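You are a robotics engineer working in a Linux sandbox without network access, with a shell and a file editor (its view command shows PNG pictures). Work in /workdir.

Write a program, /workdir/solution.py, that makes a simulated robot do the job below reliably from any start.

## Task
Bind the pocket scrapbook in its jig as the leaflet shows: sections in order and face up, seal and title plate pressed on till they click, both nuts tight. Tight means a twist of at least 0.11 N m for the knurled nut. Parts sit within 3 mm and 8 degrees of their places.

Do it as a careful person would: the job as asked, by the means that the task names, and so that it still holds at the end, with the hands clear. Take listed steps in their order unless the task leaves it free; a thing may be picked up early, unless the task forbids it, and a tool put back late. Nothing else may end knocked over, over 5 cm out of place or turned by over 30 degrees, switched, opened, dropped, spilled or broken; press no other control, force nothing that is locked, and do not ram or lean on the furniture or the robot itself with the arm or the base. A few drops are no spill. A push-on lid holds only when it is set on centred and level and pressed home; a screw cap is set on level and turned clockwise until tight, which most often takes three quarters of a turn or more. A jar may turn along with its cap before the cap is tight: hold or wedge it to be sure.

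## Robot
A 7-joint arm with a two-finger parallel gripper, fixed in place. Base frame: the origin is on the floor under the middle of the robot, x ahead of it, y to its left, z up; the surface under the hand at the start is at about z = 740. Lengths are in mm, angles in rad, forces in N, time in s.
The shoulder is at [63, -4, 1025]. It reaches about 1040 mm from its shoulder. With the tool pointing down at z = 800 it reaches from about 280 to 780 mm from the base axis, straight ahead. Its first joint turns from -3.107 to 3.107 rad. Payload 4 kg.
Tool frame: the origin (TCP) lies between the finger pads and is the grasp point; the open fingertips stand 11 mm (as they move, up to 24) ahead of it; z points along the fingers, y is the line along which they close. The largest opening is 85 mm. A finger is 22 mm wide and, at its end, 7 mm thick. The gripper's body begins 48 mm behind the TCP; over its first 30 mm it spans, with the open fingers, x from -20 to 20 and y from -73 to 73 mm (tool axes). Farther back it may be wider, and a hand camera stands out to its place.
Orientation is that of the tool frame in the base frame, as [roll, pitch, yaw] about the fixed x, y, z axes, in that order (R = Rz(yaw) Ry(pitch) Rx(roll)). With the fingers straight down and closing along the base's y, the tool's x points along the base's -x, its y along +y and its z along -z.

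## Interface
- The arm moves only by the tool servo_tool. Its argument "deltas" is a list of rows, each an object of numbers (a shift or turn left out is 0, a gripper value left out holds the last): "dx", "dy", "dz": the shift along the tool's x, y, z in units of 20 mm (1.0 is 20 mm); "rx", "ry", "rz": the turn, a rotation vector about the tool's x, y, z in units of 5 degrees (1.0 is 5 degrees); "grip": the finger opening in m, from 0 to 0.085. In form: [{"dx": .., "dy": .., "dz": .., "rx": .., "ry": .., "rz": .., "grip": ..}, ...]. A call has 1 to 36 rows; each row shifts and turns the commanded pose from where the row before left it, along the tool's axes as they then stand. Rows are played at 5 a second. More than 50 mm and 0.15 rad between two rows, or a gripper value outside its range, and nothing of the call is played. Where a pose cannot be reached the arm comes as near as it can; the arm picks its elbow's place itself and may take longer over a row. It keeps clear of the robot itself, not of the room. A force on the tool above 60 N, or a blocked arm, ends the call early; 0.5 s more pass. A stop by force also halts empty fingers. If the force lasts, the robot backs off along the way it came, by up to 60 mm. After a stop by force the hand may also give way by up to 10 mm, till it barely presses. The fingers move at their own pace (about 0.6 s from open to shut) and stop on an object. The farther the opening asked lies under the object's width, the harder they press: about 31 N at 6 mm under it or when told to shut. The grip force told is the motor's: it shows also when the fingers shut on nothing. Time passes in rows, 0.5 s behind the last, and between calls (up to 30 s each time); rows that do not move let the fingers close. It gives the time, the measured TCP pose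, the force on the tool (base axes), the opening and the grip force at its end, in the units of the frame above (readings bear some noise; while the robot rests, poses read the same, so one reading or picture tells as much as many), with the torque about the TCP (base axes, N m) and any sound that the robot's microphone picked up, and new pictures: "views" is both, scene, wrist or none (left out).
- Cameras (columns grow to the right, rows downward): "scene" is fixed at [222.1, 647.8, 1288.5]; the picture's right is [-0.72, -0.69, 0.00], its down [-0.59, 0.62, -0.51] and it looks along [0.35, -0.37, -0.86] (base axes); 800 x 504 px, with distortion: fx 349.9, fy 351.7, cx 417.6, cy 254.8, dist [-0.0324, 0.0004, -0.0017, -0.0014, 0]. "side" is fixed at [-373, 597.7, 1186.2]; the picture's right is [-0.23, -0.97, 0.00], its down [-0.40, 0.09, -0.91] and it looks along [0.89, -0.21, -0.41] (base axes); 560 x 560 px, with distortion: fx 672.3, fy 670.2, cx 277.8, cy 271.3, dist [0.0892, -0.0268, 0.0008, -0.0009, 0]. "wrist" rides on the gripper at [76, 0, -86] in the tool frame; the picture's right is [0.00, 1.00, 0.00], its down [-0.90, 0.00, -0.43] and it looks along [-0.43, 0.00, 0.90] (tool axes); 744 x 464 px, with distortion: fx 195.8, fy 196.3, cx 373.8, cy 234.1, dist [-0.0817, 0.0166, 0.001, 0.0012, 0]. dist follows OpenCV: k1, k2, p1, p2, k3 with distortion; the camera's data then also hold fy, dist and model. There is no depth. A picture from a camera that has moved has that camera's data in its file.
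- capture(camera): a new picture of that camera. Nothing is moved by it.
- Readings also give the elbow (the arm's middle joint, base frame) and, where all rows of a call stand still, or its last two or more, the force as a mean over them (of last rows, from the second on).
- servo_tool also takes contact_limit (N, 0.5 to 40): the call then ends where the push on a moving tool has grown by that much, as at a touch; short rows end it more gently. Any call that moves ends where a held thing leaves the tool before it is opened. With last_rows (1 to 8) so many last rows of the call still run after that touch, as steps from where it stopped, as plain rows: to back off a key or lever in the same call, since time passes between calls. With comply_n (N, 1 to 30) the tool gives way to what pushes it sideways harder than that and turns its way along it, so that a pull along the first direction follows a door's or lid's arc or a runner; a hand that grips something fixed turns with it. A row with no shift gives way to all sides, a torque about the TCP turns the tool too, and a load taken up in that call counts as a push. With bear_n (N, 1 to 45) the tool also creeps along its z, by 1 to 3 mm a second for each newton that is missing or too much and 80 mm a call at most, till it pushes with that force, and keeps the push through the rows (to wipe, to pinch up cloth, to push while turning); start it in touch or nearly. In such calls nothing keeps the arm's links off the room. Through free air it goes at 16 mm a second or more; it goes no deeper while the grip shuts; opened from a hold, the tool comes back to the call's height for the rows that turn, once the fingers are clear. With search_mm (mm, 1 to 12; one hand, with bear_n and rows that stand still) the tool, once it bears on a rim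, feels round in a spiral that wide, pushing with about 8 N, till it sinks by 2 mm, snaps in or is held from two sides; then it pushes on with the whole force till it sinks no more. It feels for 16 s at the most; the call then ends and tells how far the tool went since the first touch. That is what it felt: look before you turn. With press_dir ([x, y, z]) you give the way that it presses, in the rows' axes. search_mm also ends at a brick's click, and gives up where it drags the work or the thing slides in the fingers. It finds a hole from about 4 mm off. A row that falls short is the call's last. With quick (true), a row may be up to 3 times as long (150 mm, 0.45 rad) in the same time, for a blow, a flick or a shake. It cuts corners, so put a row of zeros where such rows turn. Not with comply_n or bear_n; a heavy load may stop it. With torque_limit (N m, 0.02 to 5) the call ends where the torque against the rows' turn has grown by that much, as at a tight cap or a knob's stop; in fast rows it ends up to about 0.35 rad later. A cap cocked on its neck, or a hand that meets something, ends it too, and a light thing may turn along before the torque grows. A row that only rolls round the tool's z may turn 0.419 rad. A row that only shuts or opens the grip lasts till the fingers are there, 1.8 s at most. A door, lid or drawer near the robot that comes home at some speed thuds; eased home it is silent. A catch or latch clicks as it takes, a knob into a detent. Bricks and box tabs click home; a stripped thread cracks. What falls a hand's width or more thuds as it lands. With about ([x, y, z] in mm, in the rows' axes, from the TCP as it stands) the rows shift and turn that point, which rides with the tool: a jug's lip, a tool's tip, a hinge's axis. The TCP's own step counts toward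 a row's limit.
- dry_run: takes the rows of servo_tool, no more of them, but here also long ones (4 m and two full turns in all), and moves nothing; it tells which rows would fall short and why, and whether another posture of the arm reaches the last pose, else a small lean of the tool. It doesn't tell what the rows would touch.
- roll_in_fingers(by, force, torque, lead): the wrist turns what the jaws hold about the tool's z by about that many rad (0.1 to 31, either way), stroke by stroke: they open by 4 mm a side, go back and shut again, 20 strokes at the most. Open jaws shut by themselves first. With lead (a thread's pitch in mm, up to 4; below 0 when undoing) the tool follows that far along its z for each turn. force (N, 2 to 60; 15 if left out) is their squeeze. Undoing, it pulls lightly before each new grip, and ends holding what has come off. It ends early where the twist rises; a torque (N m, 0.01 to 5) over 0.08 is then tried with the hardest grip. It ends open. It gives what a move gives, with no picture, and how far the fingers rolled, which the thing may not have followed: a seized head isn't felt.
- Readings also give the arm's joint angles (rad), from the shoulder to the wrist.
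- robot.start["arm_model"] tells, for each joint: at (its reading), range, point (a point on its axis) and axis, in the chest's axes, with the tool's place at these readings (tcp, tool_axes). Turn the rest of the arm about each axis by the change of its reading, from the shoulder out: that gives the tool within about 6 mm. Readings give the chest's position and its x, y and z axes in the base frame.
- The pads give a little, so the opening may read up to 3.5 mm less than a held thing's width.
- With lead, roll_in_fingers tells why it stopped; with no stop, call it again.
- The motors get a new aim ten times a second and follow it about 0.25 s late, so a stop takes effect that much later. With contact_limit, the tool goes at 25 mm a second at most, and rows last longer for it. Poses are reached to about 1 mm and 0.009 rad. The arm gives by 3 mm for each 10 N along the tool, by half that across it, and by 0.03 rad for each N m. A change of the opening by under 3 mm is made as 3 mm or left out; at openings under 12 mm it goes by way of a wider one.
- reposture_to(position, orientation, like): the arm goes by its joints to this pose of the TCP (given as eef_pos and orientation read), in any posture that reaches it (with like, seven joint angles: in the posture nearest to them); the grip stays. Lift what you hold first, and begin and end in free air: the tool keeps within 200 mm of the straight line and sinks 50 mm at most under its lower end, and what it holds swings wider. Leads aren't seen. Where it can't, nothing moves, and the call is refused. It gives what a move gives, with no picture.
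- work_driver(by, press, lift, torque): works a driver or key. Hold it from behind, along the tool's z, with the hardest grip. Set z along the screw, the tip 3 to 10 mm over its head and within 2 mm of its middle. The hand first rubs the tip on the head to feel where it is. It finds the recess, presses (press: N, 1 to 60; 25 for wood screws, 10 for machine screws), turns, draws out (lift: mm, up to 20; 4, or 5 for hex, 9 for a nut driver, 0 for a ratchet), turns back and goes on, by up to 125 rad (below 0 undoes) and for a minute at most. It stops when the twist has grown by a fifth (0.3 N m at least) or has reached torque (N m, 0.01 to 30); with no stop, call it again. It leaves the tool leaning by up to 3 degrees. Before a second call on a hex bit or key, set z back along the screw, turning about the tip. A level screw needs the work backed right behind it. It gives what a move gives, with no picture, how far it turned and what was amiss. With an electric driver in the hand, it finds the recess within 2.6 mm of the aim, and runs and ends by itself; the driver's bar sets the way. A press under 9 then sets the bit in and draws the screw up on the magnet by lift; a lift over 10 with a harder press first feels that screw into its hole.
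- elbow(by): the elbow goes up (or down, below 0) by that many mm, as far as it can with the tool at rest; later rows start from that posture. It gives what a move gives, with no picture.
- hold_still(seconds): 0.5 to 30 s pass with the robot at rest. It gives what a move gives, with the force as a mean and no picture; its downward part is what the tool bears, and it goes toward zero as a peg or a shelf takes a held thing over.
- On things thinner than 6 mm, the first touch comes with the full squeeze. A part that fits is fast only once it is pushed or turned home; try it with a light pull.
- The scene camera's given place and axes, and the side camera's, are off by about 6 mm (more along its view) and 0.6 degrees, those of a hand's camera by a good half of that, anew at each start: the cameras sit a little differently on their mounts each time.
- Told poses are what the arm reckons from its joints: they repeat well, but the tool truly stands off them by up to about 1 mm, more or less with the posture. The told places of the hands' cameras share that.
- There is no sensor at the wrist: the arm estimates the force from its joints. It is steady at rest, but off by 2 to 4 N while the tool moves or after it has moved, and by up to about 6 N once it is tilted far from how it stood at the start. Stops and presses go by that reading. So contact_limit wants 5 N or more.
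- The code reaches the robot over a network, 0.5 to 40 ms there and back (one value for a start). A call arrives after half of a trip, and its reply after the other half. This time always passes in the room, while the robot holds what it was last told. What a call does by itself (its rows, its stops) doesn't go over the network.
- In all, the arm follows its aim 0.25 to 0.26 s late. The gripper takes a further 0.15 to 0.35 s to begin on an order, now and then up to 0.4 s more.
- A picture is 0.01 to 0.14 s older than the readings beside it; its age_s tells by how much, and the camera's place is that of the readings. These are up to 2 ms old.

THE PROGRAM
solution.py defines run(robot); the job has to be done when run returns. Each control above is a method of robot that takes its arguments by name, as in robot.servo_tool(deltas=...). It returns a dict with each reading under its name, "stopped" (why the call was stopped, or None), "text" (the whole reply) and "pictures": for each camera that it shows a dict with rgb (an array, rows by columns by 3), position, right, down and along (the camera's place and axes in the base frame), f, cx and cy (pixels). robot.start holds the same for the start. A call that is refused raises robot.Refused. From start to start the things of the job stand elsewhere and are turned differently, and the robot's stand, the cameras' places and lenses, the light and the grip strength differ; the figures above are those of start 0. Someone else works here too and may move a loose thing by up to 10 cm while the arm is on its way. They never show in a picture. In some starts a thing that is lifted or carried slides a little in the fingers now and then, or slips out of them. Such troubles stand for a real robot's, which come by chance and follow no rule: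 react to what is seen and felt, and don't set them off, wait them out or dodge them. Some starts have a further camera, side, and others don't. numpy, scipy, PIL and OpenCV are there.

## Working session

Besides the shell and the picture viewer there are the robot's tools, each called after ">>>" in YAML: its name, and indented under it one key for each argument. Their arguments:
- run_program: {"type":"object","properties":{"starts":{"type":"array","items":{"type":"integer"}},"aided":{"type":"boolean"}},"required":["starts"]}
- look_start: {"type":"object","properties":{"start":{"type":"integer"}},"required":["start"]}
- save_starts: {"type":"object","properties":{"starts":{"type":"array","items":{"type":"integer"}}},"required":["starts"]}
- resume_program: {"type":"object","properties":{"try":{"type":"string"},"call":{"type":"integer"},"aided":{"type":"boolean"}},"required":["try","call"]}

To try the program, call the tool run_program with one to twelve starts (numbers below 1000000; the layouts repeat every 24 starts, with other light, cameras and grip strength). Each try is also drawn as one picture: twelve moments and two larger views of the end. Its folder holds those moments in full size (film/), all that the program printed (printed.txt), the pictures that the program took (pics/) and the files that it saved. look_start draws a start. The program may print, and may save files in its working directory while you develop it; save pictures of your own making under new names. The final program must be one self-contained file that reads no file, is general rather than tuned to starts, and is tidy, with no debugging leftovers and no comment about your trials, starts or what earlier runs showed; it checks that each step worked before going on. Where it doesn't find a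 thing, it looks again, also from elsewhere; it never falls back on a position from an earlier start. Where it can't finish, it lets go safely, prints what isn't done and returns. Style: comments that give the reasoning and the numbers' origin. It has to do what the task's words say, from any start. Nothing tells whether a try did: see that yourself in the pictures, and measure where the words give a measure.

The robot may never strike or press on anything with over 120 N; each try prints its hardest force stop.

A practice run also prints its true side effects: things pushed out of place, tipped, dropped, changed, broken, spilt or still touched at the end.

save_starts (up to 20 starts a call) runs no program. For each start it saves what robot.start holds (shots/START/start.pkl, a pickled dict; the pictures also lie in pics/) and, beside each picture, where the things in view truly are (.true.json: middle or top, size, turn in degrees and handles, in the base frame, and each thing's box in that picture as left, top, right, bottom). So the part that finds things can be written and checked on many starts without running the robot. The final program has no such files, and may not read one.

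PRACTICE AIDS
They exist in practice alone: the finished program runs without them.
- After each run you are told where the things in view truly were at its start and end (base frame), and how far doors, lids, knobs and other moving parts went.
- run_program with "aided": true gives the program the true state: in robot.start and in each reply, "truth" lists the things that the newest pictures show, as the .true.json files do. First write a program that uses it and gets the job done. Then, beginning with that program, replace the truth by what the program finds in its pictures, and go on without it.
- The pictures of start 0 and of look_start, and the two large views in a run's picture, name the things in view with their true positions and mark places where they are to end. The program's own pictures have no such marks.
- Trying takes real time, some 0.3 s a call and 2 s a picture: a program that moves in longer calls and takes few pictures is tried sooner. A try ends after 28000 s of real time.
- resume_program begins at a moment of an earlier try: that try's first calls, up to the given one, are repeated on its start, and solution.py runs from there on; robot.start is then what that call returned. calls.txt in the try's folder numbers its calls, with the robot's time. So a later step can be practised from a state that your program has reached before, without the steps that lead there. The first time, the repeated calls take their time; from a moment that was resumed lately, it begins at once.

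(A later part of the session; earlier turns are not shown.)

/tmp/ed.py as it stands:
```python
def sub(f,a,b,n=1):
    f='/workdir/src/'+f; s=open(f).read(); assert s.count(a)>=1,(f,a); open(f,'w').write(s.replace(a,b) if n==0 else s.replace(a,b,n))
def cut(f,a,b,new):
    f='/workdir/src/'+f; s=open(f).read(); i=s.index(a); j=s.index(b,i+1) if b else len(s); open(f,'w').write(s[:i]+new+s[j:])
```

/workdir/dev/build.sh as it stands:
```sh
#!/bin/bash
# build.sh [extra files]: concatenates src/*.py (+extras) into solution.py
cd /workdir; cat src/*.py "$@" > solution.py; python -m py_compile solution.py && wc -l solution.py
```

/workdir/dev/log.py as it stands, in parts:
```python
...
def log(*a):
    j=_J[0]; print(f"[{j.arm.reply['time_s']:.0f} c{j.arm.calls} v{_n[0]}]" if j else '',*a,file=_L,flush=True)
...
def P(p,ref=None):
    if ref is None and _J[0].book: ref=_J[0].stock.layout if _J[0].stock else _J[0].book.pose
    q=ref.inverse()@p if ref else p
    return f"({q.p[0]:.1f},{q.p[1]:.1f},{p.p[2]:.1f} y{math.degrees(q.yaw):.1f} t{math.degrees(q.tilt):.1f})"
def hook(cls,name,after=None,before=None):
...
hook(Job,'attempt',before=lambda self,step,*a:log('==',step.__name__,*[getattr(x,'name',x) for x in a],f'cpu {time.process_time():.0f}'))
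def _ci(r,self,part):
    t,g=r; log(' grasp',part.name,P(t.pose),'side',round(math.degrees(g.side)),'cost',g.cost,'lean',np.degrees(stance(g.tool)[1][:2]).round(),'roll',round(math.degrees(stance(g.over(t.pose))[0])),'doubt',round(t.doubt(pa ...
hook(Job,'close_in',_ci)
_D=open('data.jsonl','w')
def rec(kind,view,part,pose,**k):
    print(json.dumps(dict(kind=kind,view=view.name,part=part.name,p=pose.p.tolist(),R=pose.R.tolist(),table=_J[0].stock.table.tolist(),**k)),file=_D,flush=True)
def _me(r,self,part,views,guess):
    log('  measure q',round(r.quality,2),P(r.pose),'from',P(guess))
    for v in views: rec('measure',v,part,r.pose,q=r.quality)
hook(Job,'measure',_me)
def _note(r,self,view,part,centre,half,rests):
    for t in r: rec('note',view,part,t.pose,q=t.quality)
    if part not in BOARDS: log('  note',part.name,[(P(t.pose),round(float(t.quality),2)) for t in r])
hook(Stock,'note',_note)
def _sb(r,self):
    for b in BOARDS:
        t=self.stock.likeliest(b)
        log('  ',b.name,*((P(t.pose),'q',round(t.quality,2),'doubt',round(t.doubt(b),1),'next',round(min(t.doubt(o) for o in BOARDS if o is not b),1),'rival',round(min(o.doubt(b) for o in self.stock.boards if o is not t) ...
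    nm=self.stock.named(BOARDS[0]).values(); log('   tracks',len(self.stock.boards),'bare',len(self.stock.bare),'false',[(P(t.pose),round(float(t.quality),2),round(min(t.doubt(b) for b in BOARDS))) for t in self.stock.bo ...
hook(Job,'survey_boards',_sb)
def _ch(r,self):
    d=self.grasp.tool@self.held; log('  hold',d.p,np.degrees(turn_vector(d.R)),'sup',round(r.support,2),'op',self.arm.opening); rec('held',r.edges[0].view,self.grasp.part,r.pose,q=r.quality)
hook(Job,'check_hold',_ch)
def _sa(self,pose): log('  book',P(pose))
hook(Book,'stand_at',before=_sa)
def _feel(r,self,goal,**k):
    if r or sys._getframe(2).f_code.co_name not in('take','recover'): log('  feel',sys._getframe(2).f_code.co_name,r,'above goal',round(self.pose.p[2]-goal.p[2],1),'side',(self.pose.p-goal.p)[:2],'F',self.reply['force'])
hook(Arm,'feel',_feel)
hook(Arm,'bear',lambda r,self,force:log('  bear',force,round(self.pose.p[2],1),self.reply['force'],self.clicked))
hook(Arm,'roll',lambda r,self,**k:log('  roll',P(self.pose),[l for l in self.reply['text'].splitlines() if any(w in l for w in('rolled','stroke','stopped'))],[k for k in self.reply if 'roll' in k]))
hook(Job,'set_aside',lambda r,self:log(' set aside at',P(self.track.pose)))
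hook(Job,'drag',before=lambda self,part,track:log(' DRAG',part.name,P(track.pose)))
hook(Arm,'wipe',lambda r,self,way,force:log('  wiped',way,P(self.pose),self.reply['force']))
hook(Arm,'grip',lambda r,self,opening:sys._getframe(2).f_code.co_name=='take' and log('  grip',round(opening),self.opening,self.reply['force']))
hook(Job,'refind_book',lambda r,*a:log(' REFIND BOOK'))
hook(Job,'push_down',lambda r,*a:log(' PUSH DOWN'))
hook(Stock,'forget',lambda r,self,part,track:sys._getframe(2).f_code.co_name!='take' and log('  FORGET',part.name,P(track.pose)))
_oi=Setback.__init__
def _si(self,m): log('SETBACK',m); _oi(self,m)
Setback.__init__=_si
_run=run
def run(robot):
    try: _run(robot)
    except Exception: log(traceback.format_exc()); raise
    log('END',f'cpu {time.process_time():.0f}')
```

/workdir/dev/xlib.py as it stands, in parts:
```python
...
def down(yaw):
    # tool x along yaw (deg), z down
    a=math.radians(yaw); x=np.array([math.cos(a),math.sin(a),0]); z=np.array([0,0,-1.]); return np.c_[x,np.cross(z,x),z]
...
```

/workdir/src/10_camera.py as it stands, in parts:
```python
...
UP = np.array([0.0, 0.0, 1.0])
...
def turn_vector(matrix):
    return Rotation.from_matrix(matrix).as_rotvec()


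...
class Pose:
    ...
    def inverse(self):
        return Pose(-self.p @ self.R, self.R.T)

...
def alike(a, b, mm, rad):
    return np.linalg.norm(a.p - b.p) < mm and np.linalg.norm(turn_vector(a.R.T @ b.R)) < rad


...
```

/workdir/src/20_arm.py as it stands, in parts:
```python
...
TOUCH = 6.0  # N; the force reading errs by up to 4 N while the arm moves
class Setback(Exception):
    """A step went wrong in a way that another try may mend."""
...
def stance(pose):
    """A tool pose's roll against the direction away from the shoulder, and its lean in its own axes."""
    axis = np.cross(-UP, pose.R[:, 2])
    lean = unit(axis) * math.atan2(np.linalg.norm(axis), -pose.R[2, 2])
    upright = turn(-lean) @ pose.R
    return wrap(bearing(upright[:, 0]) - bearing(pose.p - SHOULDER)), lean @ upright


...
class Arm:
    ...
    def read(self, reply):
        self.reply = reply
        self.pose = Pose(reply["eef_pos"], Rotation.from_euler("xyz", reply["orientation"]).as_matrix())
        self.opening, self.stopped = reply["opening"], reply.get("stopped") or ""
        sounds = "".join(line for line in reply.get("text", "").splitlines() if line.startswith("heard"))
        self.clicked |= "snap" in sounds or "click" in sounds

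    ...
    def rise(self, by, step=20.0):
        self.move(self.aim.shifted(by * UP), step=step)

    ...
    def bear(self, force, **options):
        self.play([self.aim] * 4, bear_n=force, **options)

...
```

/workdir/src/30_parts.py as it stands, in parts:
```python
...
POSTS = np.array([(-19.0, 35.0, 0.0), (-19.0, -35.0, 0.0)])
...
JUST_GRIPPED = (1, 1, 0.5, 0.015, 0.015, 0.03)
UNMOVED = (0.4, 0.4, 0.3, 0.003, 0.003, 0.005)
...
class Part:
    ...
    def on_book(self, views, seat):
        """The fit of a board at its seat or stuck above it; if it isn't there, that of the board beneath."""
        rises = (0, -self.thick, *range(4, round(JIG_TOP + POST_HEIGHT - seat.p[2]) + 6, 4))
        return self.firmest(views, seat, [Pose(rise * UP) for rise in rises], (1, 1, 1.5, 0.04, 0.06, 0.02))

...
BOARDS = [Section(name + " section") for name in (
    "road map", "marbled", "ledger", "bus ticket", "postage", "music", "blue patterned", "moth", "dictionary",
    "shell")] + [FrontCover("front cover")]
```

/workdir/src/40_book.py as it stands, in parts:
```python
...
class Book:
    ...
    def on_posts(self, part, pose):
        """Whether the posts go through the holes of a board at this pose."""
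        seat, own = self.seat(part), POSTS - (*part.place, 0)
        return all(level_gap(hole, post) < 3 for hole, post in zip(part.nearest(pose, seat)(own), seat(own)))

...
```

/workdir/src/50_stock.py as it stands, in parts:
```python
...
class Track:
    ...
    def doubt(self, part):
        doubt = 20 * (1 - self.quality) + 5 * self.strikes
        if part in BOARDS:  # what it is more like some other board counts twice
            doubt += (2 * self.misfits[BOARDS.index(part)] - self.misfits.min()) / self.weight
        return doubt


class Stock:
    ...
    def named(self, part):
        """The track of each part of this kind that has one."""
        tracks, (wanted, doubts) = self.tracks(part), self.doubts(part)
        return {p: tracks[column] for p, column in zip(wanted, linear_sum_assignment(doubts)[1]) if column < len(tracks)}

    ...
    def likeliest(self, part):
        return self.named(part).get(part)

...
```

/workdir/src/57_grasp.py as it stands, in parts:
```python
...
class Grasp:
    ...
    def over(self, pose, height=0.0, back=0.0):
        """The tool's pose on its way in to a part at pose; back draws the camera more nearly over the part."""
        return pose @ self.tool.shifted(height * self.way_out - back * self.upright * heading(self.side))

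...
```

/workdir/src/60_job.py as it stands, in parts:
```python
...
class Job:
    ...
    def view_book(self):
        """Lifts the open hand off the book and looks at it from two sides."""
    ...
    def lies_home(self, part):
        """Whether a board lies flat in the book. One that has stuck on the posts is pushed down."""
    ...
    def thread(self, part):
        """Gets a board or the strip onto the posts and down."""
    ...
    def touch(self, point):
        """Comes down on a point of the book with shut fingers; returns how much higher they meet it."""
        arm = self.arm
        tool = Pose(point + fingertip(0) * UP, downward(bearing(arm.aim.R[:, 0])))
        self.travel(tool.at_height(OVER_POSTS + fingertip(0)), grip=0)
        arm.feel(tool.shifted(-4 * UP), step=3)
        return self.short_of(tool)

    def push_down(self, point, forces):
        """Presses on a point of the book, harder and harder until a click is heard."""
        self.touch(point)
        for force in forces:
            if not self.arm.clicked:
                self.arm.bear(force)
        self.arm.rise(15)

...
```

```bash
cd /workdir && sed -n 1,330p src/60_job.py
```

```text
# ---------------------------------------------------------------- the job

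OVER_POSTS = JIG_TOP + POST_HEIGHT + 14  # the height at which the empty fingers cross the table
CARRY_HEIGHT = JIG_TOP + BRACKET_HEIGHT + 7  # only the book stands higher, and a part that slips out falls flat
# Places for the TCP in the jig's frame. From 150 mm up the camera shows 300 mm to either side, and from 110 mm
# before the TCP to 185 mm behind it.
RACK_LOOKOUTS = [(-215, -120, 150), (-215, 10, 150), (215, 10, 150), (215, -120, 150)]
LOOKOUTS = [(0, -130, 150), (0, 50, 150), (-270, 50, 160), (-290, -130, 160), (250, -130, 150), (250, 50, 150),
            (0, -60, 230), (-300, -40, 230)]
# From lower down the hand shades what the light burns out.
LOW_LOOKOUTS = [(x, y, 105) for y, way in ((-190, 1), (-70, -1), (50, 1)) for x in range(-340, 341, 136)[::way]]
FIRST_LOOK = {BACK: (-215, -120, 0), PLATE: (0, -130, 0), SEAL: (0, -130, 0)}  # where the kit lays them out
# Sideways shifts (mm) for further tries at a seat, a little under the 1.3 mm that the posts' cones take up.
NUDGES = [(0, 0, 0), (0, 0, 0), (1.1, 0, 0), (-1.1, 0, 0), (0, 1.1, 0), (0, -1.1, 0)]
NUT_TORQUE = 0.17  # N m; half as much again as tight
NUT_PITCH, NUT_ENTRY = 1.0, 4.0  # mm a turn, and how far a nut drops over the cone before its thread takes


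class Job:
    def __init__(self, robot):
        self.arm = Arm(robot)
        self.book = self.stock = None
        self.grasp = self.track = None  # the grasp in use, and what was known of the held part
        self.held = self.seen = None  # that part's pose in the tool frame, and its pose as the camera shows it
        self.spin = 0.0  # of its seat
        self.failed = []  # tool poses at which the part in work couldn't be taken
        self.book_views = []
        self.axis = None  # a point on the post whose nut is being turned

    # ------------------------------------------------------------ getting about

    def travel(self, goal, **options):
        """With empty fingers: up, across above the posts, and down."""
        tips = box_corners((-FINGER_HALF, FINGER_HALF), (-45, 45), (fingertip(0),))
        corners = [pose.shifted(max(OVER_POSTS - pose(tips)[:, 2].min(), 0) * UP) for pose in (self.arm.aim, goal)]
        self.arm.move(*corners, goal, **options)

    def lowest(self, tool):
        """The least height of the TCP at which the hand and its load pass this place."""
        points = tool(np.vstack([hand_points(round(self.arm.opening)), self.held(self.grasp.part.underside())]))
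        floor = np.maximum(self.book.height_at(points, 4) + 5, CARRY_HEIGHT)
        return tool.p[2] + (floor - points[:, 2]).max()

    def low_way(self, start, goals):
        """The corners of the lowest way through the goals, which rises and falls in steps."""
        floor = min(start.p[2], goals[-1].p[2])
        corners = [start.at_height(max(self.lowest(start), floor))]
        for goal in goals:
            poses = [corners[-1]] + between(corners[-1], goal, 4.0)
            for before, after in zip(poses, poses[1:]):
                old, new = corners[-1].p[2], max(self.lowest(after), floor)
                if abs(new - old) > 2:
                    corners += [(before if new > old else after).at_height(z) for z in (old, new)]
            corners.append(goal.at_height(corners[-1].p[2]))
        return corners

    def carry(self, goal):
        """Takes the held part to the goal low over the table, and rather round the book's foot than over it."""
        start, book = self.arm.aim, self.book.pose
        left, right = (Pose(book((x, -135, 0)), goal.R) for x in (-105, 105))
        ways = [self.low_way(start, [*detour, goal]) for detour in ([], [left], [right], [left, right], [right, left])]

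        def cost(way):
            low = min(pose.p[2] for pose in way)
            return sum(level_gap(a.p, b.p) * (1 + a.p[2] - low) for a, b in zip(way, way[1:]))

        # The arm cuts a corner unless it rests there.
        self.arm.move(*(pose for pose in min(ways, key=cost) for _ in range(2)), goal, step=25)

    def look_from(self, place):
        layout = self.stock.layout if self.stock else self.book.pose
        self.travel(Pose(layout(place), downward(layout.yaw + math.pi / 2)), grip=0)
        return self.arm.look()

    def look_closely(self, point, offset=(0, 0, 0)):
        """A picture from 190 mm up with the camera over the point, so that the fingers hide nothing."""
        x, y, z = self.stock.layout.local(point) + offset
        return self.look_from((x, min(y - 70, 90), max(z, 0) + 100))

    # ------------------------------------------------------------ finding the jig

    def unwind(self):
        """Near the last joint's end a pose doesn't tell on which side of it the hand stands."""
        angle = self.arm.reply["joint angles"][6]
        excess = angle - np.clip(angle, -2.4, 2.4)
        start = self.arm.aim
        self.arm.play([start.nudged(np.r_[0, 0, 0, -excess * share * UP]) for share in np.linspace(0, 1, 8)], grip=0)

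    def jig_guesses(self, views):
        """Likely poses of the jig, best first. Its y points away from the robot, as the leaflet shows it."""
        fits = []
        for view in views:
            plan = Plan(view, at_height(view.camera.p, JIG_TOP + BRACKET_HEIGHT), 650, 2.0)
            flat = JIG_BRACKETS + JIG_PLATE
            fits += [(plan.score(flat, pose), pose) for pose in plan.matches(flat, half_turn(4), 0.3, 40, 3)]
        poses = [Pose.level(at_height(pose.p, JIG_TOP), pose.yaw) for _, pose in sorted(fits, key=lambda f: -f[0])]
        return [pose.spun(math.pi * (pose.local(SHOULDER)[1] > 0)) for pose in poses
                if 300 < level_gap(pose.p, SHOULDER) < REACH]

    def find_jig(self):
        arm = self.arm
        pictures = arm.robot.start["pictures"]
        views = [View(pictures["scene"]), arm.look()]
        self.unwind()
        home = arm.aim
        for roll in (None, 0.0, 1.6, -1.6):
            if roll is not None:
                self.travel(Pose(home.p, downward(bearing(home.p - SHOULDER) + roll)))
                views = [arm.look()]
            for guess in self.jig_guesses(views)[:2]:
                self.book = Book(guess)
                high = self.look_from((0, -60, 200))
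                for pose in self.jig_guesses([high])[:1]:
                    if self.calibrate(pose, high):
                        self.stock = Stock(self.book, table_colour(high, self.book.pose))
                        self.stock.note_bare(high)
                        return
        raise Setback("the jig is not in sight")

    def calibrate(self, guess, high):
        """Pictures of the jig from several sides and heights give both its pose and the camera's true mount."""
        fit = Fit([high], jig_shape, guess, (10, 10, 15, 0.002, 0.002, 0.1), (8, 5, 3, 2, 1.5))
        if fit.support < 0.5:
            return False
        away, views = bearing(guess.p - SHOULDER), [high]
        for degrees, height in ((90, 105), (30, 105), (-30, 105), (-90, 105), (-90, 40), (30, 40)):
            self.travel(Pose(guess.p + height * UP, downward(away + math.radians(degrees))), grip=70 * (height < 50))
            views.append(self.arm.look())
        fit = Fit(views, jig_shape, guess, (10, 10, 0.1, 0.002, 0.002, 0.1), (12, 8, 5, 3, 2, 1.5), np.zeros(6))
        if fit.support < 0.5:
            return False
        self.arm.mount, self.book_views = fit.mount, views[-2:]
        self.book.stand_at(fit.pose)
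        return True

    # ------------------------------------------------------------ finding parts

    def rests(self, part):
        """The heights that a part may lie on."""
        rests = [TABLE, RAILS] if part is not BACK else [TABLE + 1, RAILS, RAILS + 10]  # it may lie aslant
        if part in self.stock.last_seen and level_gap(self.stock.last_seen[part].p, self.book.pose.p) < 130:
            rests += list(np.arange(JIG_TOP + self.book.top, JIG_TOP - 5, -12))
        return rests

    def survey_boards(self):
        """Sees every board from close by, and again from other sides while it isn't clear which is which."""
        stock = self.stock
        for place in RACK_LOOKOUTS:
            view = self.look_from(place)
            stock.note(view, BOARDS[0], view.camera.p, 260, [RAILS])
            stock.note_bare(view)
        tracks = stock.named(BOARDS[0]).values()
        for offset in ((0, 0, 0), (-30, 25, 0), (30, 25, 0), (0, 55, 0)):  # the hand's shadow moves along
            for track in sorted(tracks, key=lambda track: -stock.layout.local(track.pose.p)[0]):
                view = self.look_closely(track.pose.p, offset)
                track.strikes += track not in stock.note(view, BOARDS[0], track.pose.p, 130, [RAILS])
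            tracks = stock.unclear()

    def find(self, part):
        """The part's track. If there is none, looks round where it was last, then all over the table."""
        stock = self.stock
        if part in stock.last_seen and not stock.likeliest(part):
            near = stock.last_seen[part].p
            stock.note(self.look_closely(near), part, near, 170, self.rests(part))
        start = stock.last_seen[part].p if part in stock.last_seen else stock.layout(FIRST_LOOK.get(part, (0, 50, 0)))
        for place in sorted(LOOKOUTS, key=lambda place: level_gap(stock.layout(place), start) + 3 * place[2]) + LOW_LOOKOUTS:
            if stock.likeliest(part):
                break
            view = self.look_from(place)
            stock.note(view, part, view.camera.p, 1.8 * min(place[2], 160), self.rests(part))
        track = stock.likeliest(part)
        if track is None:
            raise Missing(f"the {part.name} is not in sight")
        return track

    # ------------------------------------------------------------ taking and setting down

    def close_in(self, part):
        """Comes to 30 mm over the part with a grasp for it. It is looked at anew, for it may have been moved."""
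        arm, stock = self.arm, self.stock
        for _ in range(10):
            track = self.find(part)
            planned = track.pose
            grasp = choose_grasp(part, planned, stock, self.failed)
            if grasp:
                self.travel(grasp.way_in(planned)[0], grip=grasp.opening)
            views = [arm.look() if grasp else self.look_closely(planned.p)]
            if track not in stock.note(views[0], part, planned.p, 130, [planned.p[2] - part.thick]):
                stock.forget(part, track)
                stock.last_seen.setdefault(part, planned)
                continue
            if stock.likeliest(part) is not track or not alike(track.pose, planned, 6, 0.12):
                continue
            if not grasp:
                self.drag(part, track)
                continue
            arm.move(grasp.over(track.pose, 30))
            views.append(arm.look())
            fit = part.locate(views, track.pose)
            track.pose = fit.pose
            track.strikes += fit.quality < part.least
            if part in BOARDS:
                track.learn(*looks(views[1], fit.pose, stock.table))
            final = choose_grasp(part, fit.pose, stock, self.failed)
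            if fit.quality >= part.least and stock.likeliest(part) is track and final:
                if not alike(final.over(fit.pose), grasp.over(fit.pose), 25, 0.3):
                    self.travel(final.way_in(fit.pose)[0])
                arm.move(final.over(fit.pose, 30), grip=final.opening)
                return track, final
        raise Missing(f"found no way to take the {part.name}")

    def reach_down(self, track, grasp):
        """Lowers the open fingers round the part. False if they land on something too high for a grip."""
        arm, part = self.arm, grasp.part
        arm.settle(grasp.over(track.pose, part.thick + 8 - min(part.tips, 0) + part.stands), within=0.8)
        goal = grasp.over(track.pose)
        if not part.small or (isinstance(part, Emblem) and part not in self.stock.handled):
            return not arm.feel(goal, step=5) or np.linalg.norm(arm.pose.p - goal.p) < grasp.spare
        # Pictures tell a small part's height only to 3 mm, so the fingertips feel for what it lies on.
        touched = arm.feel(goal.shifted(-7 * UP), step=3)
        floor = arm.pose.p[2] - goal.p[2] + grasp.clearance
        if touched and floor > 4.5:
            return False
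        track.pose = track.pose.shifted(touched * floor * UP)
        arm.move(grasp.over(track.pose))
        return True

    def take(self, part):
        arm, stock = self.arm, self.stock
        for _ in range(4):
            track, grasp = self.close_in(part)
            self.failed.append(grasp.over(track.pose))
            if self.reach_down(track, grasp):
                arm.grip(grasp.width - 10)
                stock.handled.add(part)
                if grasp.width - 3.5 < arm.opening < part.width + 2:
                    break
                arm.grip(grasp.opening)
            arm.move(grasp.over(track.pose, 40), step=15)
        else:
            track.strikes += 1
            raise Setback(f"the fingers don't get round the {part.name}")
        self.failed.clear()
        self.grasp, self.track, self.held = grasp, track, arm.pose.inverse() @ track.pose
        self.held.p[1] = grasp.tool.inverse().p[1]  # the jaws centre it
        self.seen = self.held
        stock.taken(part, track)
        self.check_hold(first=True)
        arm.move(arm.aim.at_height(max(self.lowest(arm.aim), arm.aim.p[2] + 10)), step=10)

    def holding(self):
        return self.grasp is not None and self.arm.opening > self.grasp.width - 6

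    def check_hold(self, first=False):
        """Sees how the part sits in the fingers. True if it has slid along them or turned between them."""
        arm, part = self.arm, self.grasp.part
        if not self.holding():
            raise Setback(f"the {part.name} has left the fingers")
        view, before = arm.look(), arm.pose @ self.seen
        steady = part.fit([view], before, JUST_GRIPPED if first else UNMOVED, NEARBY[not first:])
        moved = part.in_jaws(view, before, self.grasp.side)
        fit = moved if moved.support > steady.support + 0.15 else steady
        if fit.support < 0.4:
            raise Setback(f"the {part.name} sits askew in the fingers")
        if first or fit is moved:
            seen = arm.pose.inverse() @ fit.pose
            # The camera sees a held part from the side. A small one was better seen from above, before the grip.
            if fit is moved or not part.small:
                self.held = seen @ self.seen.inverse() @ self.held
            self.seen = seen
        return not alike(fit.pose, before, 1.5, 0.03)

    def tool_for(self, pose):
        return pose @ self.held.inverse()

    def let_go(self):
        opening, self.grasp = self.grasp.opening, None
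        self.arm.grip(opening)

    def spare_places(self):
        """Level poses for the held part with nothing near them: on the racks first, and the nearest first."""
        part, stock = self.grasp.part, self.stock
        rest = RAILS if part.half[1] > 40 else RACK_FLOOR  # the rails lie 36 mm either side of a board's middle
        racks = [slot.at_height(rest + part.thick) for slot in stock.vacated]
        table = [Pose.level(at_height(point, TABLE + part.thick), stock.layout.yaw) for point in stock.bare]
        taken = stock.taken_places(part)
        for poses in (racks, table):
            for pose in sorted(poses, key=lambda pose: level_gap(pose.p, self.arm.pose.p)):
                if (all(level_gap(pose.p, point) > 75 for point in taken)
                        and not self.book.height_at(pose(part.underside()), 20).any()):
                    yield pose

    def put_down(self, pose):
        arm, tool = self.arm, self.tool_for(pose)
        self.carry(tool.at_height(max(self.lowest(tool), tool.p[2] + 5)))
        arm.feel(tool.shifted(-4 * UP), step=4)
        self.let_go()
        arm.rise(30)

    def set_aside(self):
        """Sets the held part down, best where an upright hand can take it to the book."""
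        part, stock = self.grasp.part, self.stock
        spins = (0.0, math.pi) if len(part.spins) <= 2 else part.spins[::3]
        poses = (pose.spun(spin) for pose in self.spare_places() for spin in spins)
        poses = list(itertools.islice((pose for pose in poses if in_reach(self.tool_for(pose))
                                       and in_reach(self.tool_for(pose).shifted(30 * UP))), 150))
        # It may come to lie a little farther off than meant.
        handy = (pose for pose in poses
                 if choose_grasp(part, pose.shifted(8 * unit(at_height(pose.p - SHOULDER, 0))), stock, most=2.9))
        pose = next(handy, poses[0] if poses else self.track.pose)
        self.put_down(pose)
        stock.put(part, self.track, pose)

    def fits_book(self):
        """Finds the turn of the held part's seat that the wrist can reach. False if the grip doesn't allow any."""
        part, seat = self.grasp.part, self.book.seat(self.grasp.part)
        spun = self.grasp.spin_for(seat)
        if spun is None:
            return False
        self.spin, tool = spun.yaw - seat.yaw, self.tool_for(spun)
        tips = spun.local(tool((0, 0, fingertip(part.width))))[2] + part.thick
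        leans = np.degrees(np.abs(stance(tool)[1][:2]))
        return all(leans < (part.most_roll + 3, part.most_pitch + 4)) and (tips > -2 or not part.small)

    def fetch(self, part):
        """Gets the part into an upright hand, if need be by setting it down and taking it again."""
        for _ in range(3):
            if not self.grasp:
```

```bash
cd /workdir && sed -n 330,640p src/60_job.py
```

```text
            if not self.grasp:
                self.take(part)
            if self.fits_book():
                return
            self.set_aside()
        raise Setback(f"found no grip on the {part.name} that fits into the book")

    def stand_up(self):
        """Sets a nut that lies on its side back on a face. From a lean of 33 degrees on it falls that way."""
        self.take(TIPPED_NUT)
        for place, flip in itertools.product(self.spare_places(), TIPPED_NUT.spins):
            leaning = Pose(place.p - 6 * UP, turn(UP * bearing(place.p - SHOULDER)) @ turn((0, -1.05, 0))).spun(flip)
            pose = leaning @ Pose(TIPPED_NUT.thick / 2 * UP)
            tool = self.tool_for(pose)
            if tool.R[2, 0] > 0 and in_reach(tool) and in_reach(tool.shifted(30 * UP)):  # the camera on top
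                self.put_down(pose)
                self.stock.last_seen[NUT] = self.stock.last_seen[TIPPED_NUT] = place
                return
        raise Setback("found no place to stand the nut up")

    def drag(self, part, track):
        """Draws a part that no grasp gets at to where one does, by fingertips pressed on its face."""
        arm, stock, pose = self.arm, self.stock, track.pose
        opening = 20 if min(part.half) > 20 else 0
        if track.quality < 0.65:  # too doubtful to be pushed about
            track.strikes += 1
            return
        for length, quarter in sorted(itertools.product((30, 60, 88), range(4)), key=lambda w: w[0] + 70 * (w[1] % 2)):
            direction = heading(pose.yaw + quarter * math.pi / 2)
            after = Pose.level(pose.p + length * direction, pose.yaw)
            if overlap(after(part.underside()), stock, part) > 2 or not choose_grasp(part, after, stock):
                continue
            for share, degrees in itertools.product((0.0, 0.6), range(0, 51, 10)):
                point = pose(share * np.array([*part.half, 0]) * heading(quarter * math.pi / 2))
                R = downward(bearing(pose.p - SHOULDER)) @ turn((0, math.radians(degrees), 0))
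                start = Pose(point - R @ (-FINGER_HALF * (degrees > 0), 0, fingertip(opening)), R)
                tools = [start.shifted(by) for by in (10 * UP, 40 * UP, 10 * UP + length * direction)]
                if (all(map(in_reach, [start] + tools)) and crowding(tools, opening, point, stock) < 20
                        and overlap(np.vstack([tool(hand_points(opening)) for tool in tools]), stock, part, 2) < 0):
                    self.travel(tools[1], grip=opening)
                    if arm.feel(start.shifted(-12 * UP), step=4):
                        arm.wipe(length * direction, 6.0)
                    arm.rise(30)
                    stock.forget(part, track)
                    stock.last_seen[part] = after
                    return
        track.strikes += 1

    # ------------------------------------------------------------ building the book

    def look_past_load(self):
        view = self.arm.look()
        if self.grasp:
            view.blank((self.arm.pose @ self.held)(self.grasp.part.corners()))
        return view

    def gate(self):
        """A place near the held part's seat from which the part doesn't hide the book."""
        book, part = self.book, self.grasp.part
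        tool = self.tool_for(book.seat(part).spun(self.spin))
        if part.small or part is STRIP:  # with the camera over the seat
            gate = tool.shifted(book.pose.R @ (-28 * (part is STRIP), 0, POST_HEIGHT + 5 - book.top) - 55 * tool.R[:, 0])
            return gate.at_height(max(gate.p[2], self.lowest(gate)))
        # From the right a board gets to its seat without crossing the posts.
        aside = max((tool.R[:, 1], -tool.R[:, 1]), key=lambda way: way @ book.pose.R @ (1, -0.5, 0))
        gates = [tool.shifted(mm * at_height(aside, 0) - 20 * tool.R[:, 0]) for mm in range(70, 131, 5)]
        return min((gate.at_height(self.lowest(gate)) for gate in gates), key=lambda gate: round(gate.p[2]))

    def approach(self):
        """Brings the held part to the book, and measures where that stands now."""
        book = self.book
        for _ in range(2):
            self.carry(self.gate())
            view = self.look_past_load()
            fit = book.fit([view], book.pose)
            if fit.support > 0.5 and alike(fit.pose, book.pose, 2.0, 0.025):
                # A board's gate is low and to one side, so it takes the last pictures from above as well.
                self.book_views = [view] + self.book_views[-2:] * (self.grasp.part in BOARDS + [BACK])
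                book.stand_at(book.fit(self.book_views, book.pose).pose)
                return
            if not self.refind_book():
                return

    def refind_book(self):
        """Looks for the book from high up and from two sides. True if someone has moved it."""
        arm, book = self.arm, self.book
        before, R = book.pose, arm.aim.R if self.grasp else downward(book.pose.yaw + math.pi / 2)
        for height in (OVER_POSTS + 55, OVER_POSTS + 55, OVER_POSTS + 130):
            arm.move(arm.aim.at_height(height))
            expected, self.book_views = book.pose, []
            for side in (-50, 50):
                arm.move(Pose(at_height(expected.p + R @ (-85, side, 0), height), R))
                self.book_views.append(self.look_past_load())
            fit = book.search(self.book_views)
            if fit.support > 0.5:
                book.stand_at(fit.pose)
                if level_gap(fit.pose.p, expected.p) < 15:
                    return not alike(book.pose, before, 3, 0.04)
        raise Setback("the book is not in sight")

    def offer(self, part, height, nudge=(0, 0, 0)):
        """Holds the part this high over its seat, lined up with it; returns the tool's pose at the seat."""
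        self.fetch(part)
        if not any(nudge) or level_gap((self.arm.pose @ self.held).p, self.book.seat(part).p) > 10:
            self.approach()
        seat = self.book.seat(part).shifted(self.book.pose.R @ nudge).spun(self.spin)
        tool = self.tool_for(seat).shifted(height * UP)
        self.carry(tool.at_height(max(tool.p[2] + 3, min(self.lowest(tool), tool.p[2] + 8))))
        self.check_hold()
        self.arm.settle(self.tool_for(seat).shifted(height * UP))
        return self.tool_for(seat)

    def short_of(self, seated):
        return self.arm.pose.p[2] - seated.p[2]

    def view_book(self):
        """Lifts the open hand off the book and looks at it from two sides."""
        arm, book = self.arm, self.book
        if level_gap(arm.aim.p, book.pose.p) > 45:
            self.travel(Pose(at_height(book.pose.p, OVER_POSTS + 20), downward(book.pose.yaw + math.pi / 2)), grip=70)
        arm.move(arm.aim.at_height(OVER_POSTS + 20), step=20)
        self.book_views = [arm.look()]
        arm.move(arm.aim.shifted(book.pose.R @ (-45, 0, 0) - 30 * arm.aim.R[:, 0]))
        self.book_views.append(arm.look())
        return self.book_views

    def lay_back_cover(self):
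        arm, book = self.arm, self.book
        for nudge in NUDGES:
            seated = self.offer(BACK, BRACKET_HEIGHT + 3, 0.7 * np.array(nudge))
            arm.feel(seated.shifted(-3 * UP), step=2)
            if self.short_of(seated) < 2.8:
                break
            arm.rise(10)
        self.let_go()
        fit = BACK.fit(self.view_book(), book.seat(BACK), ASKEW)
        # On a bracket's top one side would lie 5 mm high, a tilt of 0.045 at the least.
        if fit.quality < BACK.least or not alike(fit.pose, book.seat(BACK), 2.5, 0.025):
            self.stock.put(BACK, self.track, fit.pose)
            raise Setback("the back cover doesn't lie between the brackets")
        book.layers.append(BACK)
        book.stand_at(fit.pose)

    def slide_on(self, part):
        arm, free = self.arm, POST_HEIGHT - self.book.top
        for nudge in NUDGES:
            seated = self.offer(part, free + 3, nudge)
            # A board that misses one post only turns between the fingers, and too lightly to be felt.
            if not arm.feel(seated.shifted((free - 6) * UP), step=2) and not self.check_hold():
                break
            arm.rise(12, step=6)
            self.check_hold()
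        else:
            raise Setback(f"the {part.name} doesn't go onto the posts")
        # The fingertips reach under the part, so it slides the last few mm by itself.
        tips = seated(hand_points(round(arm.opening)))[:, 2].min()
        arm.feel(seated.shifted(max(JIG_TOP + self.book.top + 1 - tips, 0) * UP), step=5)
        self.let_go()

    def lies_home(self, part):
        """Whether a board lies flat in the book. One that has stuck on the posts is pushed down."""
        book = self.book
        for _ in range(3):
            views, seat = self.view_book(), book.seat(part)
            fit = part.on_book(views, seat)
            if fit.support < 0.4 or fit.pose.p[2] < seat.p[2] - part.thick / 2 or not book.on_posts(part, fit.pose):
                return False
            if alike(fit.pose, seat, 2.5, 0.05):
                return True
            self.push_down(book.pose((POSTS[0, 0] + 3, 0, book.top + part.thick)), [10])
        return False

    def thread(self, part):
        """Gets a board or the strip onto the posts and down."""
        book, last = self.book, self.stock.last_seen.get(part)
        # One that slipped out of the fingers over the posts may be on them already.
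        if self.grasp or last is None or not book.on_posts(part, last) or not self.lies_home(part):
            self.slide_on(part)
            self.stock.last_seen[part] = book.seat(part)
            if not self.lies_home(part):
                self.refind_book()
                raise Setback(f"the {part.name} doesn't lie flat in the book")
        book.layers.append(part)

    def touch(self, point):
        """Comes down on a point of the book with shut fingers; returns how much higher they meet it."""
        arm = self.arm
        tool = Pose(point + fingertip(0) * UP, downward(bearing(arm.aim.R[:, 0])))
        self.travel(tool.at_height(OVER_POSTS + fingertip(0)), grip=0)
        arm.feel(tool.shifted(-4 * UP), step=3)
        return self.short_of(tool)

    def push_down(self, point, forces):
        """Presses on a point of the book, harder and harder until a click is heard."""
        self.touch(point)
        for force in forces:
            if not self.arm.clicked:
                self.arm.bear(force)
        self.arm.rise(15)

    def press_on(self, part):
        """The fingers can't follow an emblem into its frame, so they set it there and then press on its top."""
        arm, book = self.arm, self.book
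        seated = self.offer(part, 6)
        arm.clicked = False
        arm.feel(seated.shifted(-3 * UP), step=2)
        self.let_go()
        self.stock.last_seen[part] = book.seat(part)
        self.push_down(book.seat(part).p, (12, 24, 33))  # a push fit takes 30 N at the most
        if not arm.clicked:
            raise Setback(f"the {part.name} doesn't click")
        arm.clicked = False
        book.emblems.append(part)

    def set_nut(self):
        """Sets a nut on the next post. It can't be lifted off again: the light book would come along."""
        arm, free = self.arm, POST_HEIGHT - self.book.top
        try:
            self.fetch(NUT)
        except Missing:
            self.stand_up()
        for nudge in NUDGES:
            seated = self.offer(NUT, free + 3, nudge)
            if arm.feel(seated.shifted((free - NUT_ENTRY - 4) * UP), step=2):
                arm.bear(8, search_mm=3)
                if self.short_of(seated) < free - NUT_ENTRY / 2:
                    break
            arm.rise(12)
        else:
            raise Setback("the nut doesn't go onto its post")
        self.axis = (arm.pose @ self.held).p
        self.let_go()

    def tighten(self):
        arm, book = self.arm, self.book
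        # The turning fingers sweep over the seal, whose top lies 4 mm over a tight nut's underside.
        height = JIG_TOP + book.top + 7 + fingertip(NUT.width)
        for _ in range(7):  # it takes six turns
            arm.settle(Pose(at_height(self.axis, height), downward(bearing(arm.aim.R[:, 0]))))
            arm.roll(by=10, lead=NUT_PITCH, torque=NUT_TORQUE)
            if arm.stopped:
                break
            self.axis = arm.pose.p
        if "torque asked" not in arm.stopped or self.touch(book.seat(NUT).p) > 2.5:
            raise Setback("the nut isn't tight")
        arm.rise(15)
        book.nuts.append(POSTS[len(book.nuts)])

    # ------------------------------------------------------------ setbacks

    def recover(self):
        """After a setback: notes where a lost part went, lifts the hand clear, and sets down what it holds."""
        arm, stock = self.arm, self.stock
        if self.grasp and (not self.holding() or "left the tool" in arm.stopped):
            stock.last_seen[self.grasp.part] = arm.pose @ self.held
            if self.grasp.part is NUT:
                stock.last_seen[TIPPED_NUT] = stock.last_seen[NUT]
            self.grasp = None
        if self.grasp:
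            arm.feel(arm.aim.at_height(max(self.lowest(arm.aim), arm.aim.p[2])), step=5)
            self.set_aside()
        else:
            arm.feel(arm.aim.at_height(max(OVER_POSTS + fingertip(0), arm.aim.p[2])), step=5)

    def attempt(self, step, *arguments):
        """Tries a step until it works. Returns None then, and otherwise what stood in its way."""
        patience = 10
        while patience > 0:
            try:
                return step(*arguments)
            except (Setback, self.arm.robot.Refused) as setback:
                reason = str(setback)
                patience -= 3 if isinstance(setback, Missing) else 1
            for _ in range(3):
                with contextlib.suppress(Setback, self.arm.robot.Refused):
                    self.recover()
                    break
        return reason

    def withdraw(self):
        """Lets go of what the hand may still hold, once that rests on something, and lifts the hand clear."""
        with contextlib.suppress(Setback):
            if self.grasp:
                self.arm.feel(self.arm.aim.at_height(TABLE), step=5)
                self.let_go()
        with contextlib.suppress(Setback):
            self.arm.move(self.arm.aim.at_height(max(self.arm.aim.p[2], OVER_POSTS + 100)))


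def run(robot):
    job = Job(robot)
    steps = [("finding the jig", job.find_jig), ("back cover", job.lay_back_cover),
             ("telling the sections apart", job.survey_boards),
             *((board.name, job.thread, board) for board in BOARDS),
             ("title plate", job.press_on, PLATE), ("seal", job.press_on, SEAL), ("brass strip", job.thread, STRIP),
             ("first nut", job.set_nut), ("tightening it", job.tighten),
             ("second nut", job.set_nut), ("tightening it", job.tighten)]
    trouble = None
    while steps and not (trouble := job.attempt(*steps[0][1:])):
        steps.pop(0)
    job.withdraw()
    print(f"Stopped, as {trouble}. Not done: {', '.join(step[0] for step in steps)}." if steps else "The scrapbook is bound.")
```

```bash
cd /workdir && ls /tmp/ed.py && cat /tmp/ed.py && python - <<'E'
import sys; sys.path.insert(0,'/tmp')
from ed import *
cut('60_job.py','    def lies_home(self, part):','    def thread(self, part):','''    def lies_home(self, part):
        """Whether a board lies flat in the book. One that has stuck on the posts is pushed down."""
        book = self.book
        for _ in range(3):
            views, seat = self.view_book(), book.seat(part)
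            fit = part.on_book(views, seat)
            if fit.support < 0.4 or not book.on_posts(part, fit.pose):
                return False
            if alike(fit.pose, seat, 2.2, 0.05):
                return True
            # The pictures show it stuck, or leave it open whether this is the board beneath.
            height = self.push_down(book.pose((POSTS[0, 0] + 3, 0, book.top + part.thick)), [10])
            if height < 2:
                return height > -0.7 * part.thick
        return False

''')
sub('60_job.py','''        """Presses on a point of the book, harder and harder until a click is heard."""
        self.touch(point)
        for force in forces:
            if not self.arm.clicked:
                self.arm.bear(force)
        self.arm.rise(15)
''','''        """Presses on a point of the book, harder and harder until a click is heard. Returns what touch does."""
        height = self.touch(point)
        for force in forces:
            if not self.arm.clicked:
                self.arm.bear(force)
        self.arm.rise(15)
        return height
''')
sub('60_job.py','''             ("first nut", job.set_nut), ("tightening it", job.tighten),
             ("second nut", job.set_nut), ("tightening it", job.tighten)]''','''             ("first nut", job.set_nut), ("tightening the first nut", job.tighten),
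             ("second nut", job.set_nut), ("tightening the second nut", job.tighten)]''')
E
python - <<'E'
s=open('/workdir/dev/log.py').read()
a=s.index("def _ci(r,self,part):"); b=s.index("_oi=Setback.__init__")
new='''def _ci(r,self,part):
    t,g=r; log(' grasp',part.name,P(t.pose),'side',round(math.degrees(g.side)),'lean',np.degrees(stance(g.tool)[1][:2]).round(),'roll',round(math.degrees(stance(g.over(t.pose))[0])),'doubt',round(t.doubt(part),1),'w',round(t.weight,2))
hook(Job,'close_in',_ci)
_D=open('data.jsonl','w')
def rec(kind,view,part,pose,**k):
    print(json.dumps(dict(kind=kind,view=view.name,part=part.name,p=pose.p.tolist(),R=pose.R.tolist(),table=_J[0].stock.table.tolist(),**k)),file=_D,flush=True)
def _me(r,part,views,guess):
    log('  locate q',round(r.quality,2),P(r.pose),'from',P(guess))
    for v in views: rec('measure',v,part,r.pose,q=r.quality)
hook(Part,'locate',_me)
def _note(r,self,view,part,centre,half,rests):
    for t in r: rec('note',view,part,t.pose,q=t.quality)
    if part not in BOARDS or part in self.last_seen: log('  note',part.name,[(P(t.pose),round(float(t.quality),2)) for t in r])
hook(Stock,'note',_note)
def _sb(r,self):
    for b in BOARDS:
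        t=self.stock.likeliest(b)
        log('  ',b.name,*((P(t.pose),'q',round(t.quality,2),'doubt',round(t.doubt(b),1),'next',round(min(t.doubt(o) for o in BOARDS if o is not b),1),'rival',round(min(o.doubt(b) for o in self.stock.boards if o is not t),1)) if t else ('NONE',)))
    nm=self.stock.named(BOARDS[0]).values(); log('   tracks',len(self.stock.boards),'bare',len(self.stock.bare),'false',[(P(t.pose),round(float(t.quality),2),round(min(t.doubt(b) for b in BOARDS))) for t in self.stock.boards if t not in nm])
hook(Job,'survey_boards',_sb)
hook(Stock,'unclear',lambda r,self:r and log('  unclear',[P(t.pose) for t in r]))
_F=[]
hook(Part,'in_jaws',lambda r,part,view,pose,side:_F.__setitem__(slice(None),[view,r]))
hook(Part,'fit',lambda r,part,views,guess,sigma,*a:(sigma is JUST_GRIPPED or sigma is UNMOVED) and _S.__setitem__(0,r))
_S=[None]
def _ch(r,self,first=False):
    d=self.grasp.tool@self.held; e=self.grasp.tool@self.seen
    log('  hold' if not r else '  hold MOVED',d.p,np.degrees(turn_vector(d.R)),*(('seen',e.p) if self.grasp.part.small else ()),'sup',round(_S[0].support,2),round(_F[1].support,2),'op',self.arm.opening)
    rec('held',_F[0],self.grasp.part,self.arm.pose@self.seen,q=_S[0].quality)
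hook(Job,'check_hold',_ch)
def _sa(self,pose): log('  book',P(pose))
hook(Book,'stand_at',before=_sa)
hook(Book,'search',lambda r,self,views:log('  search',P(r.pose),round(r.support,2),round(r.shown,2)))
hook(Book,'fit',lambda r,self,views,guess:r.support<0.65 and log('  bookfit WEAK',len(views),P(r.pose),round(r.support,2),round(r.shown,2)))
def _ob(r,part,views,seat):
    d=seat.inverse()@r.pose; log('  on_book',d.p,np.degrees(turn_vector(d.R)),'sup',round(r.support,2),'q',round(r.quality,2))
hook(Part,'on_book',_ob)
def _feel(r,self,goal,**k):
    if r or sys._getframe(2).f_code.co_name not in('reach_down','recover'): log('  feel',sys._getframe(2).f_code.co_name,r,'above goal',round(self.pose.p[2]-goal.p[2],1),'side',(self.pose.p-goal.p)[:2],'F',self.reply['force'])
hook(Arm,'feel',_feel)
hook(Arm,'bear',lambda r,self,force,**k:log('  bear',force,P(self.pose),self.reply['force'],self.clicked,*([self.reply['text'].splitlines()[:3]] if k else [])))
hook(Arm,'roll',lambda r,self,**k:log('  roll',P(self.pose),self.reply['ft_torque'],[l for l in self.reply['text'].splitlines() if any(w in l for w in('rolled','stroke','stopped'))]))
hook(Job,'set_aside',lambda r,self:log(' SET ASIDE at',P(self.track.pose)))
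hook(Job,'drag',before=lambda self,part,track:log(' DRAG',part.name,P(track.pose)))
hook(Job,'stand_up',before=lambda self:log(' STAND UP'))
hook(Arm,'wipe',lambda r,self,way,force:log('  wiped',way,P(self.pose),self.reply['force']))
hook(Arm,'grip',lambda r,self,opening:sys._getframe(2).f_code.co_name=='take' and log('  grip',round(opening),self.opening,self.reply['force']))
hook(Job,'refind_book',before=lambda *a:log(' REFIND BOOK'))
hook(Job,'touch',lambda r,self,point:log(' TOUCH',round(r,1)))
hook(Job,'reach_down',lambda r,self,track,grasp:(not r or grasp.part.small) and log('  reach_down',r,P(track.pose)))
hook(Job,'offer',lambda r,self,part,height,nudge=(0,0,0):(any(nudge) or part.small) and log('  offer',nudge,P(self.arm.pose),'goal',P(r)))
hook(Stock,'forget',lambda r,self,part,track:sys._getframe(2).f_code.co_name!='taken' and log('  FORGET',part.name,P(track.pose)))
hook(Job,'recover',before=lambda self:log(' recover',type(sys.exc_info()[1]).__name__,P(self.arm.pose),self.arm.opening))
'''
s=s[:a]+new+s[b:]
s=s.replace('''_run=run
def run(robot):
''','''_run=run
def run(robot):
    for name in ('servo_tool','roll_in_fingers','capture'):
        def wrapped(_f=getattr(robot,name),**k):
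            try: return _f(**k)
            except robot.Refused as e: log('REFUSED',e); raise
        try: setattr(robot,name,wrapped)
        except Exception: pass
''')
open('/workdir/dev/log.py','w').write(s)
E
bash dev/build.sh dev/log.py && python -c "import solution"; rm -f log.txt data.jsonl
```

```text
/tmp/ed.py
def sub(f,a,b,n=1):
    f='/workdir/src/'+f; s=open(f).read(); assert s.count(a)>=1,(f,a); open(f,'w').write(s.replace(a,b) if n==0 else s.replace(a,b,n))
def cut(f,a,b,new):
    f='/workdir/src/'+f; s=open(f).read(); i=s.index(a); j=s.index(b,i+1) if b else len(s); open(f,'w').write(s[:i]+new+s[j:])
2096 solution.py
```

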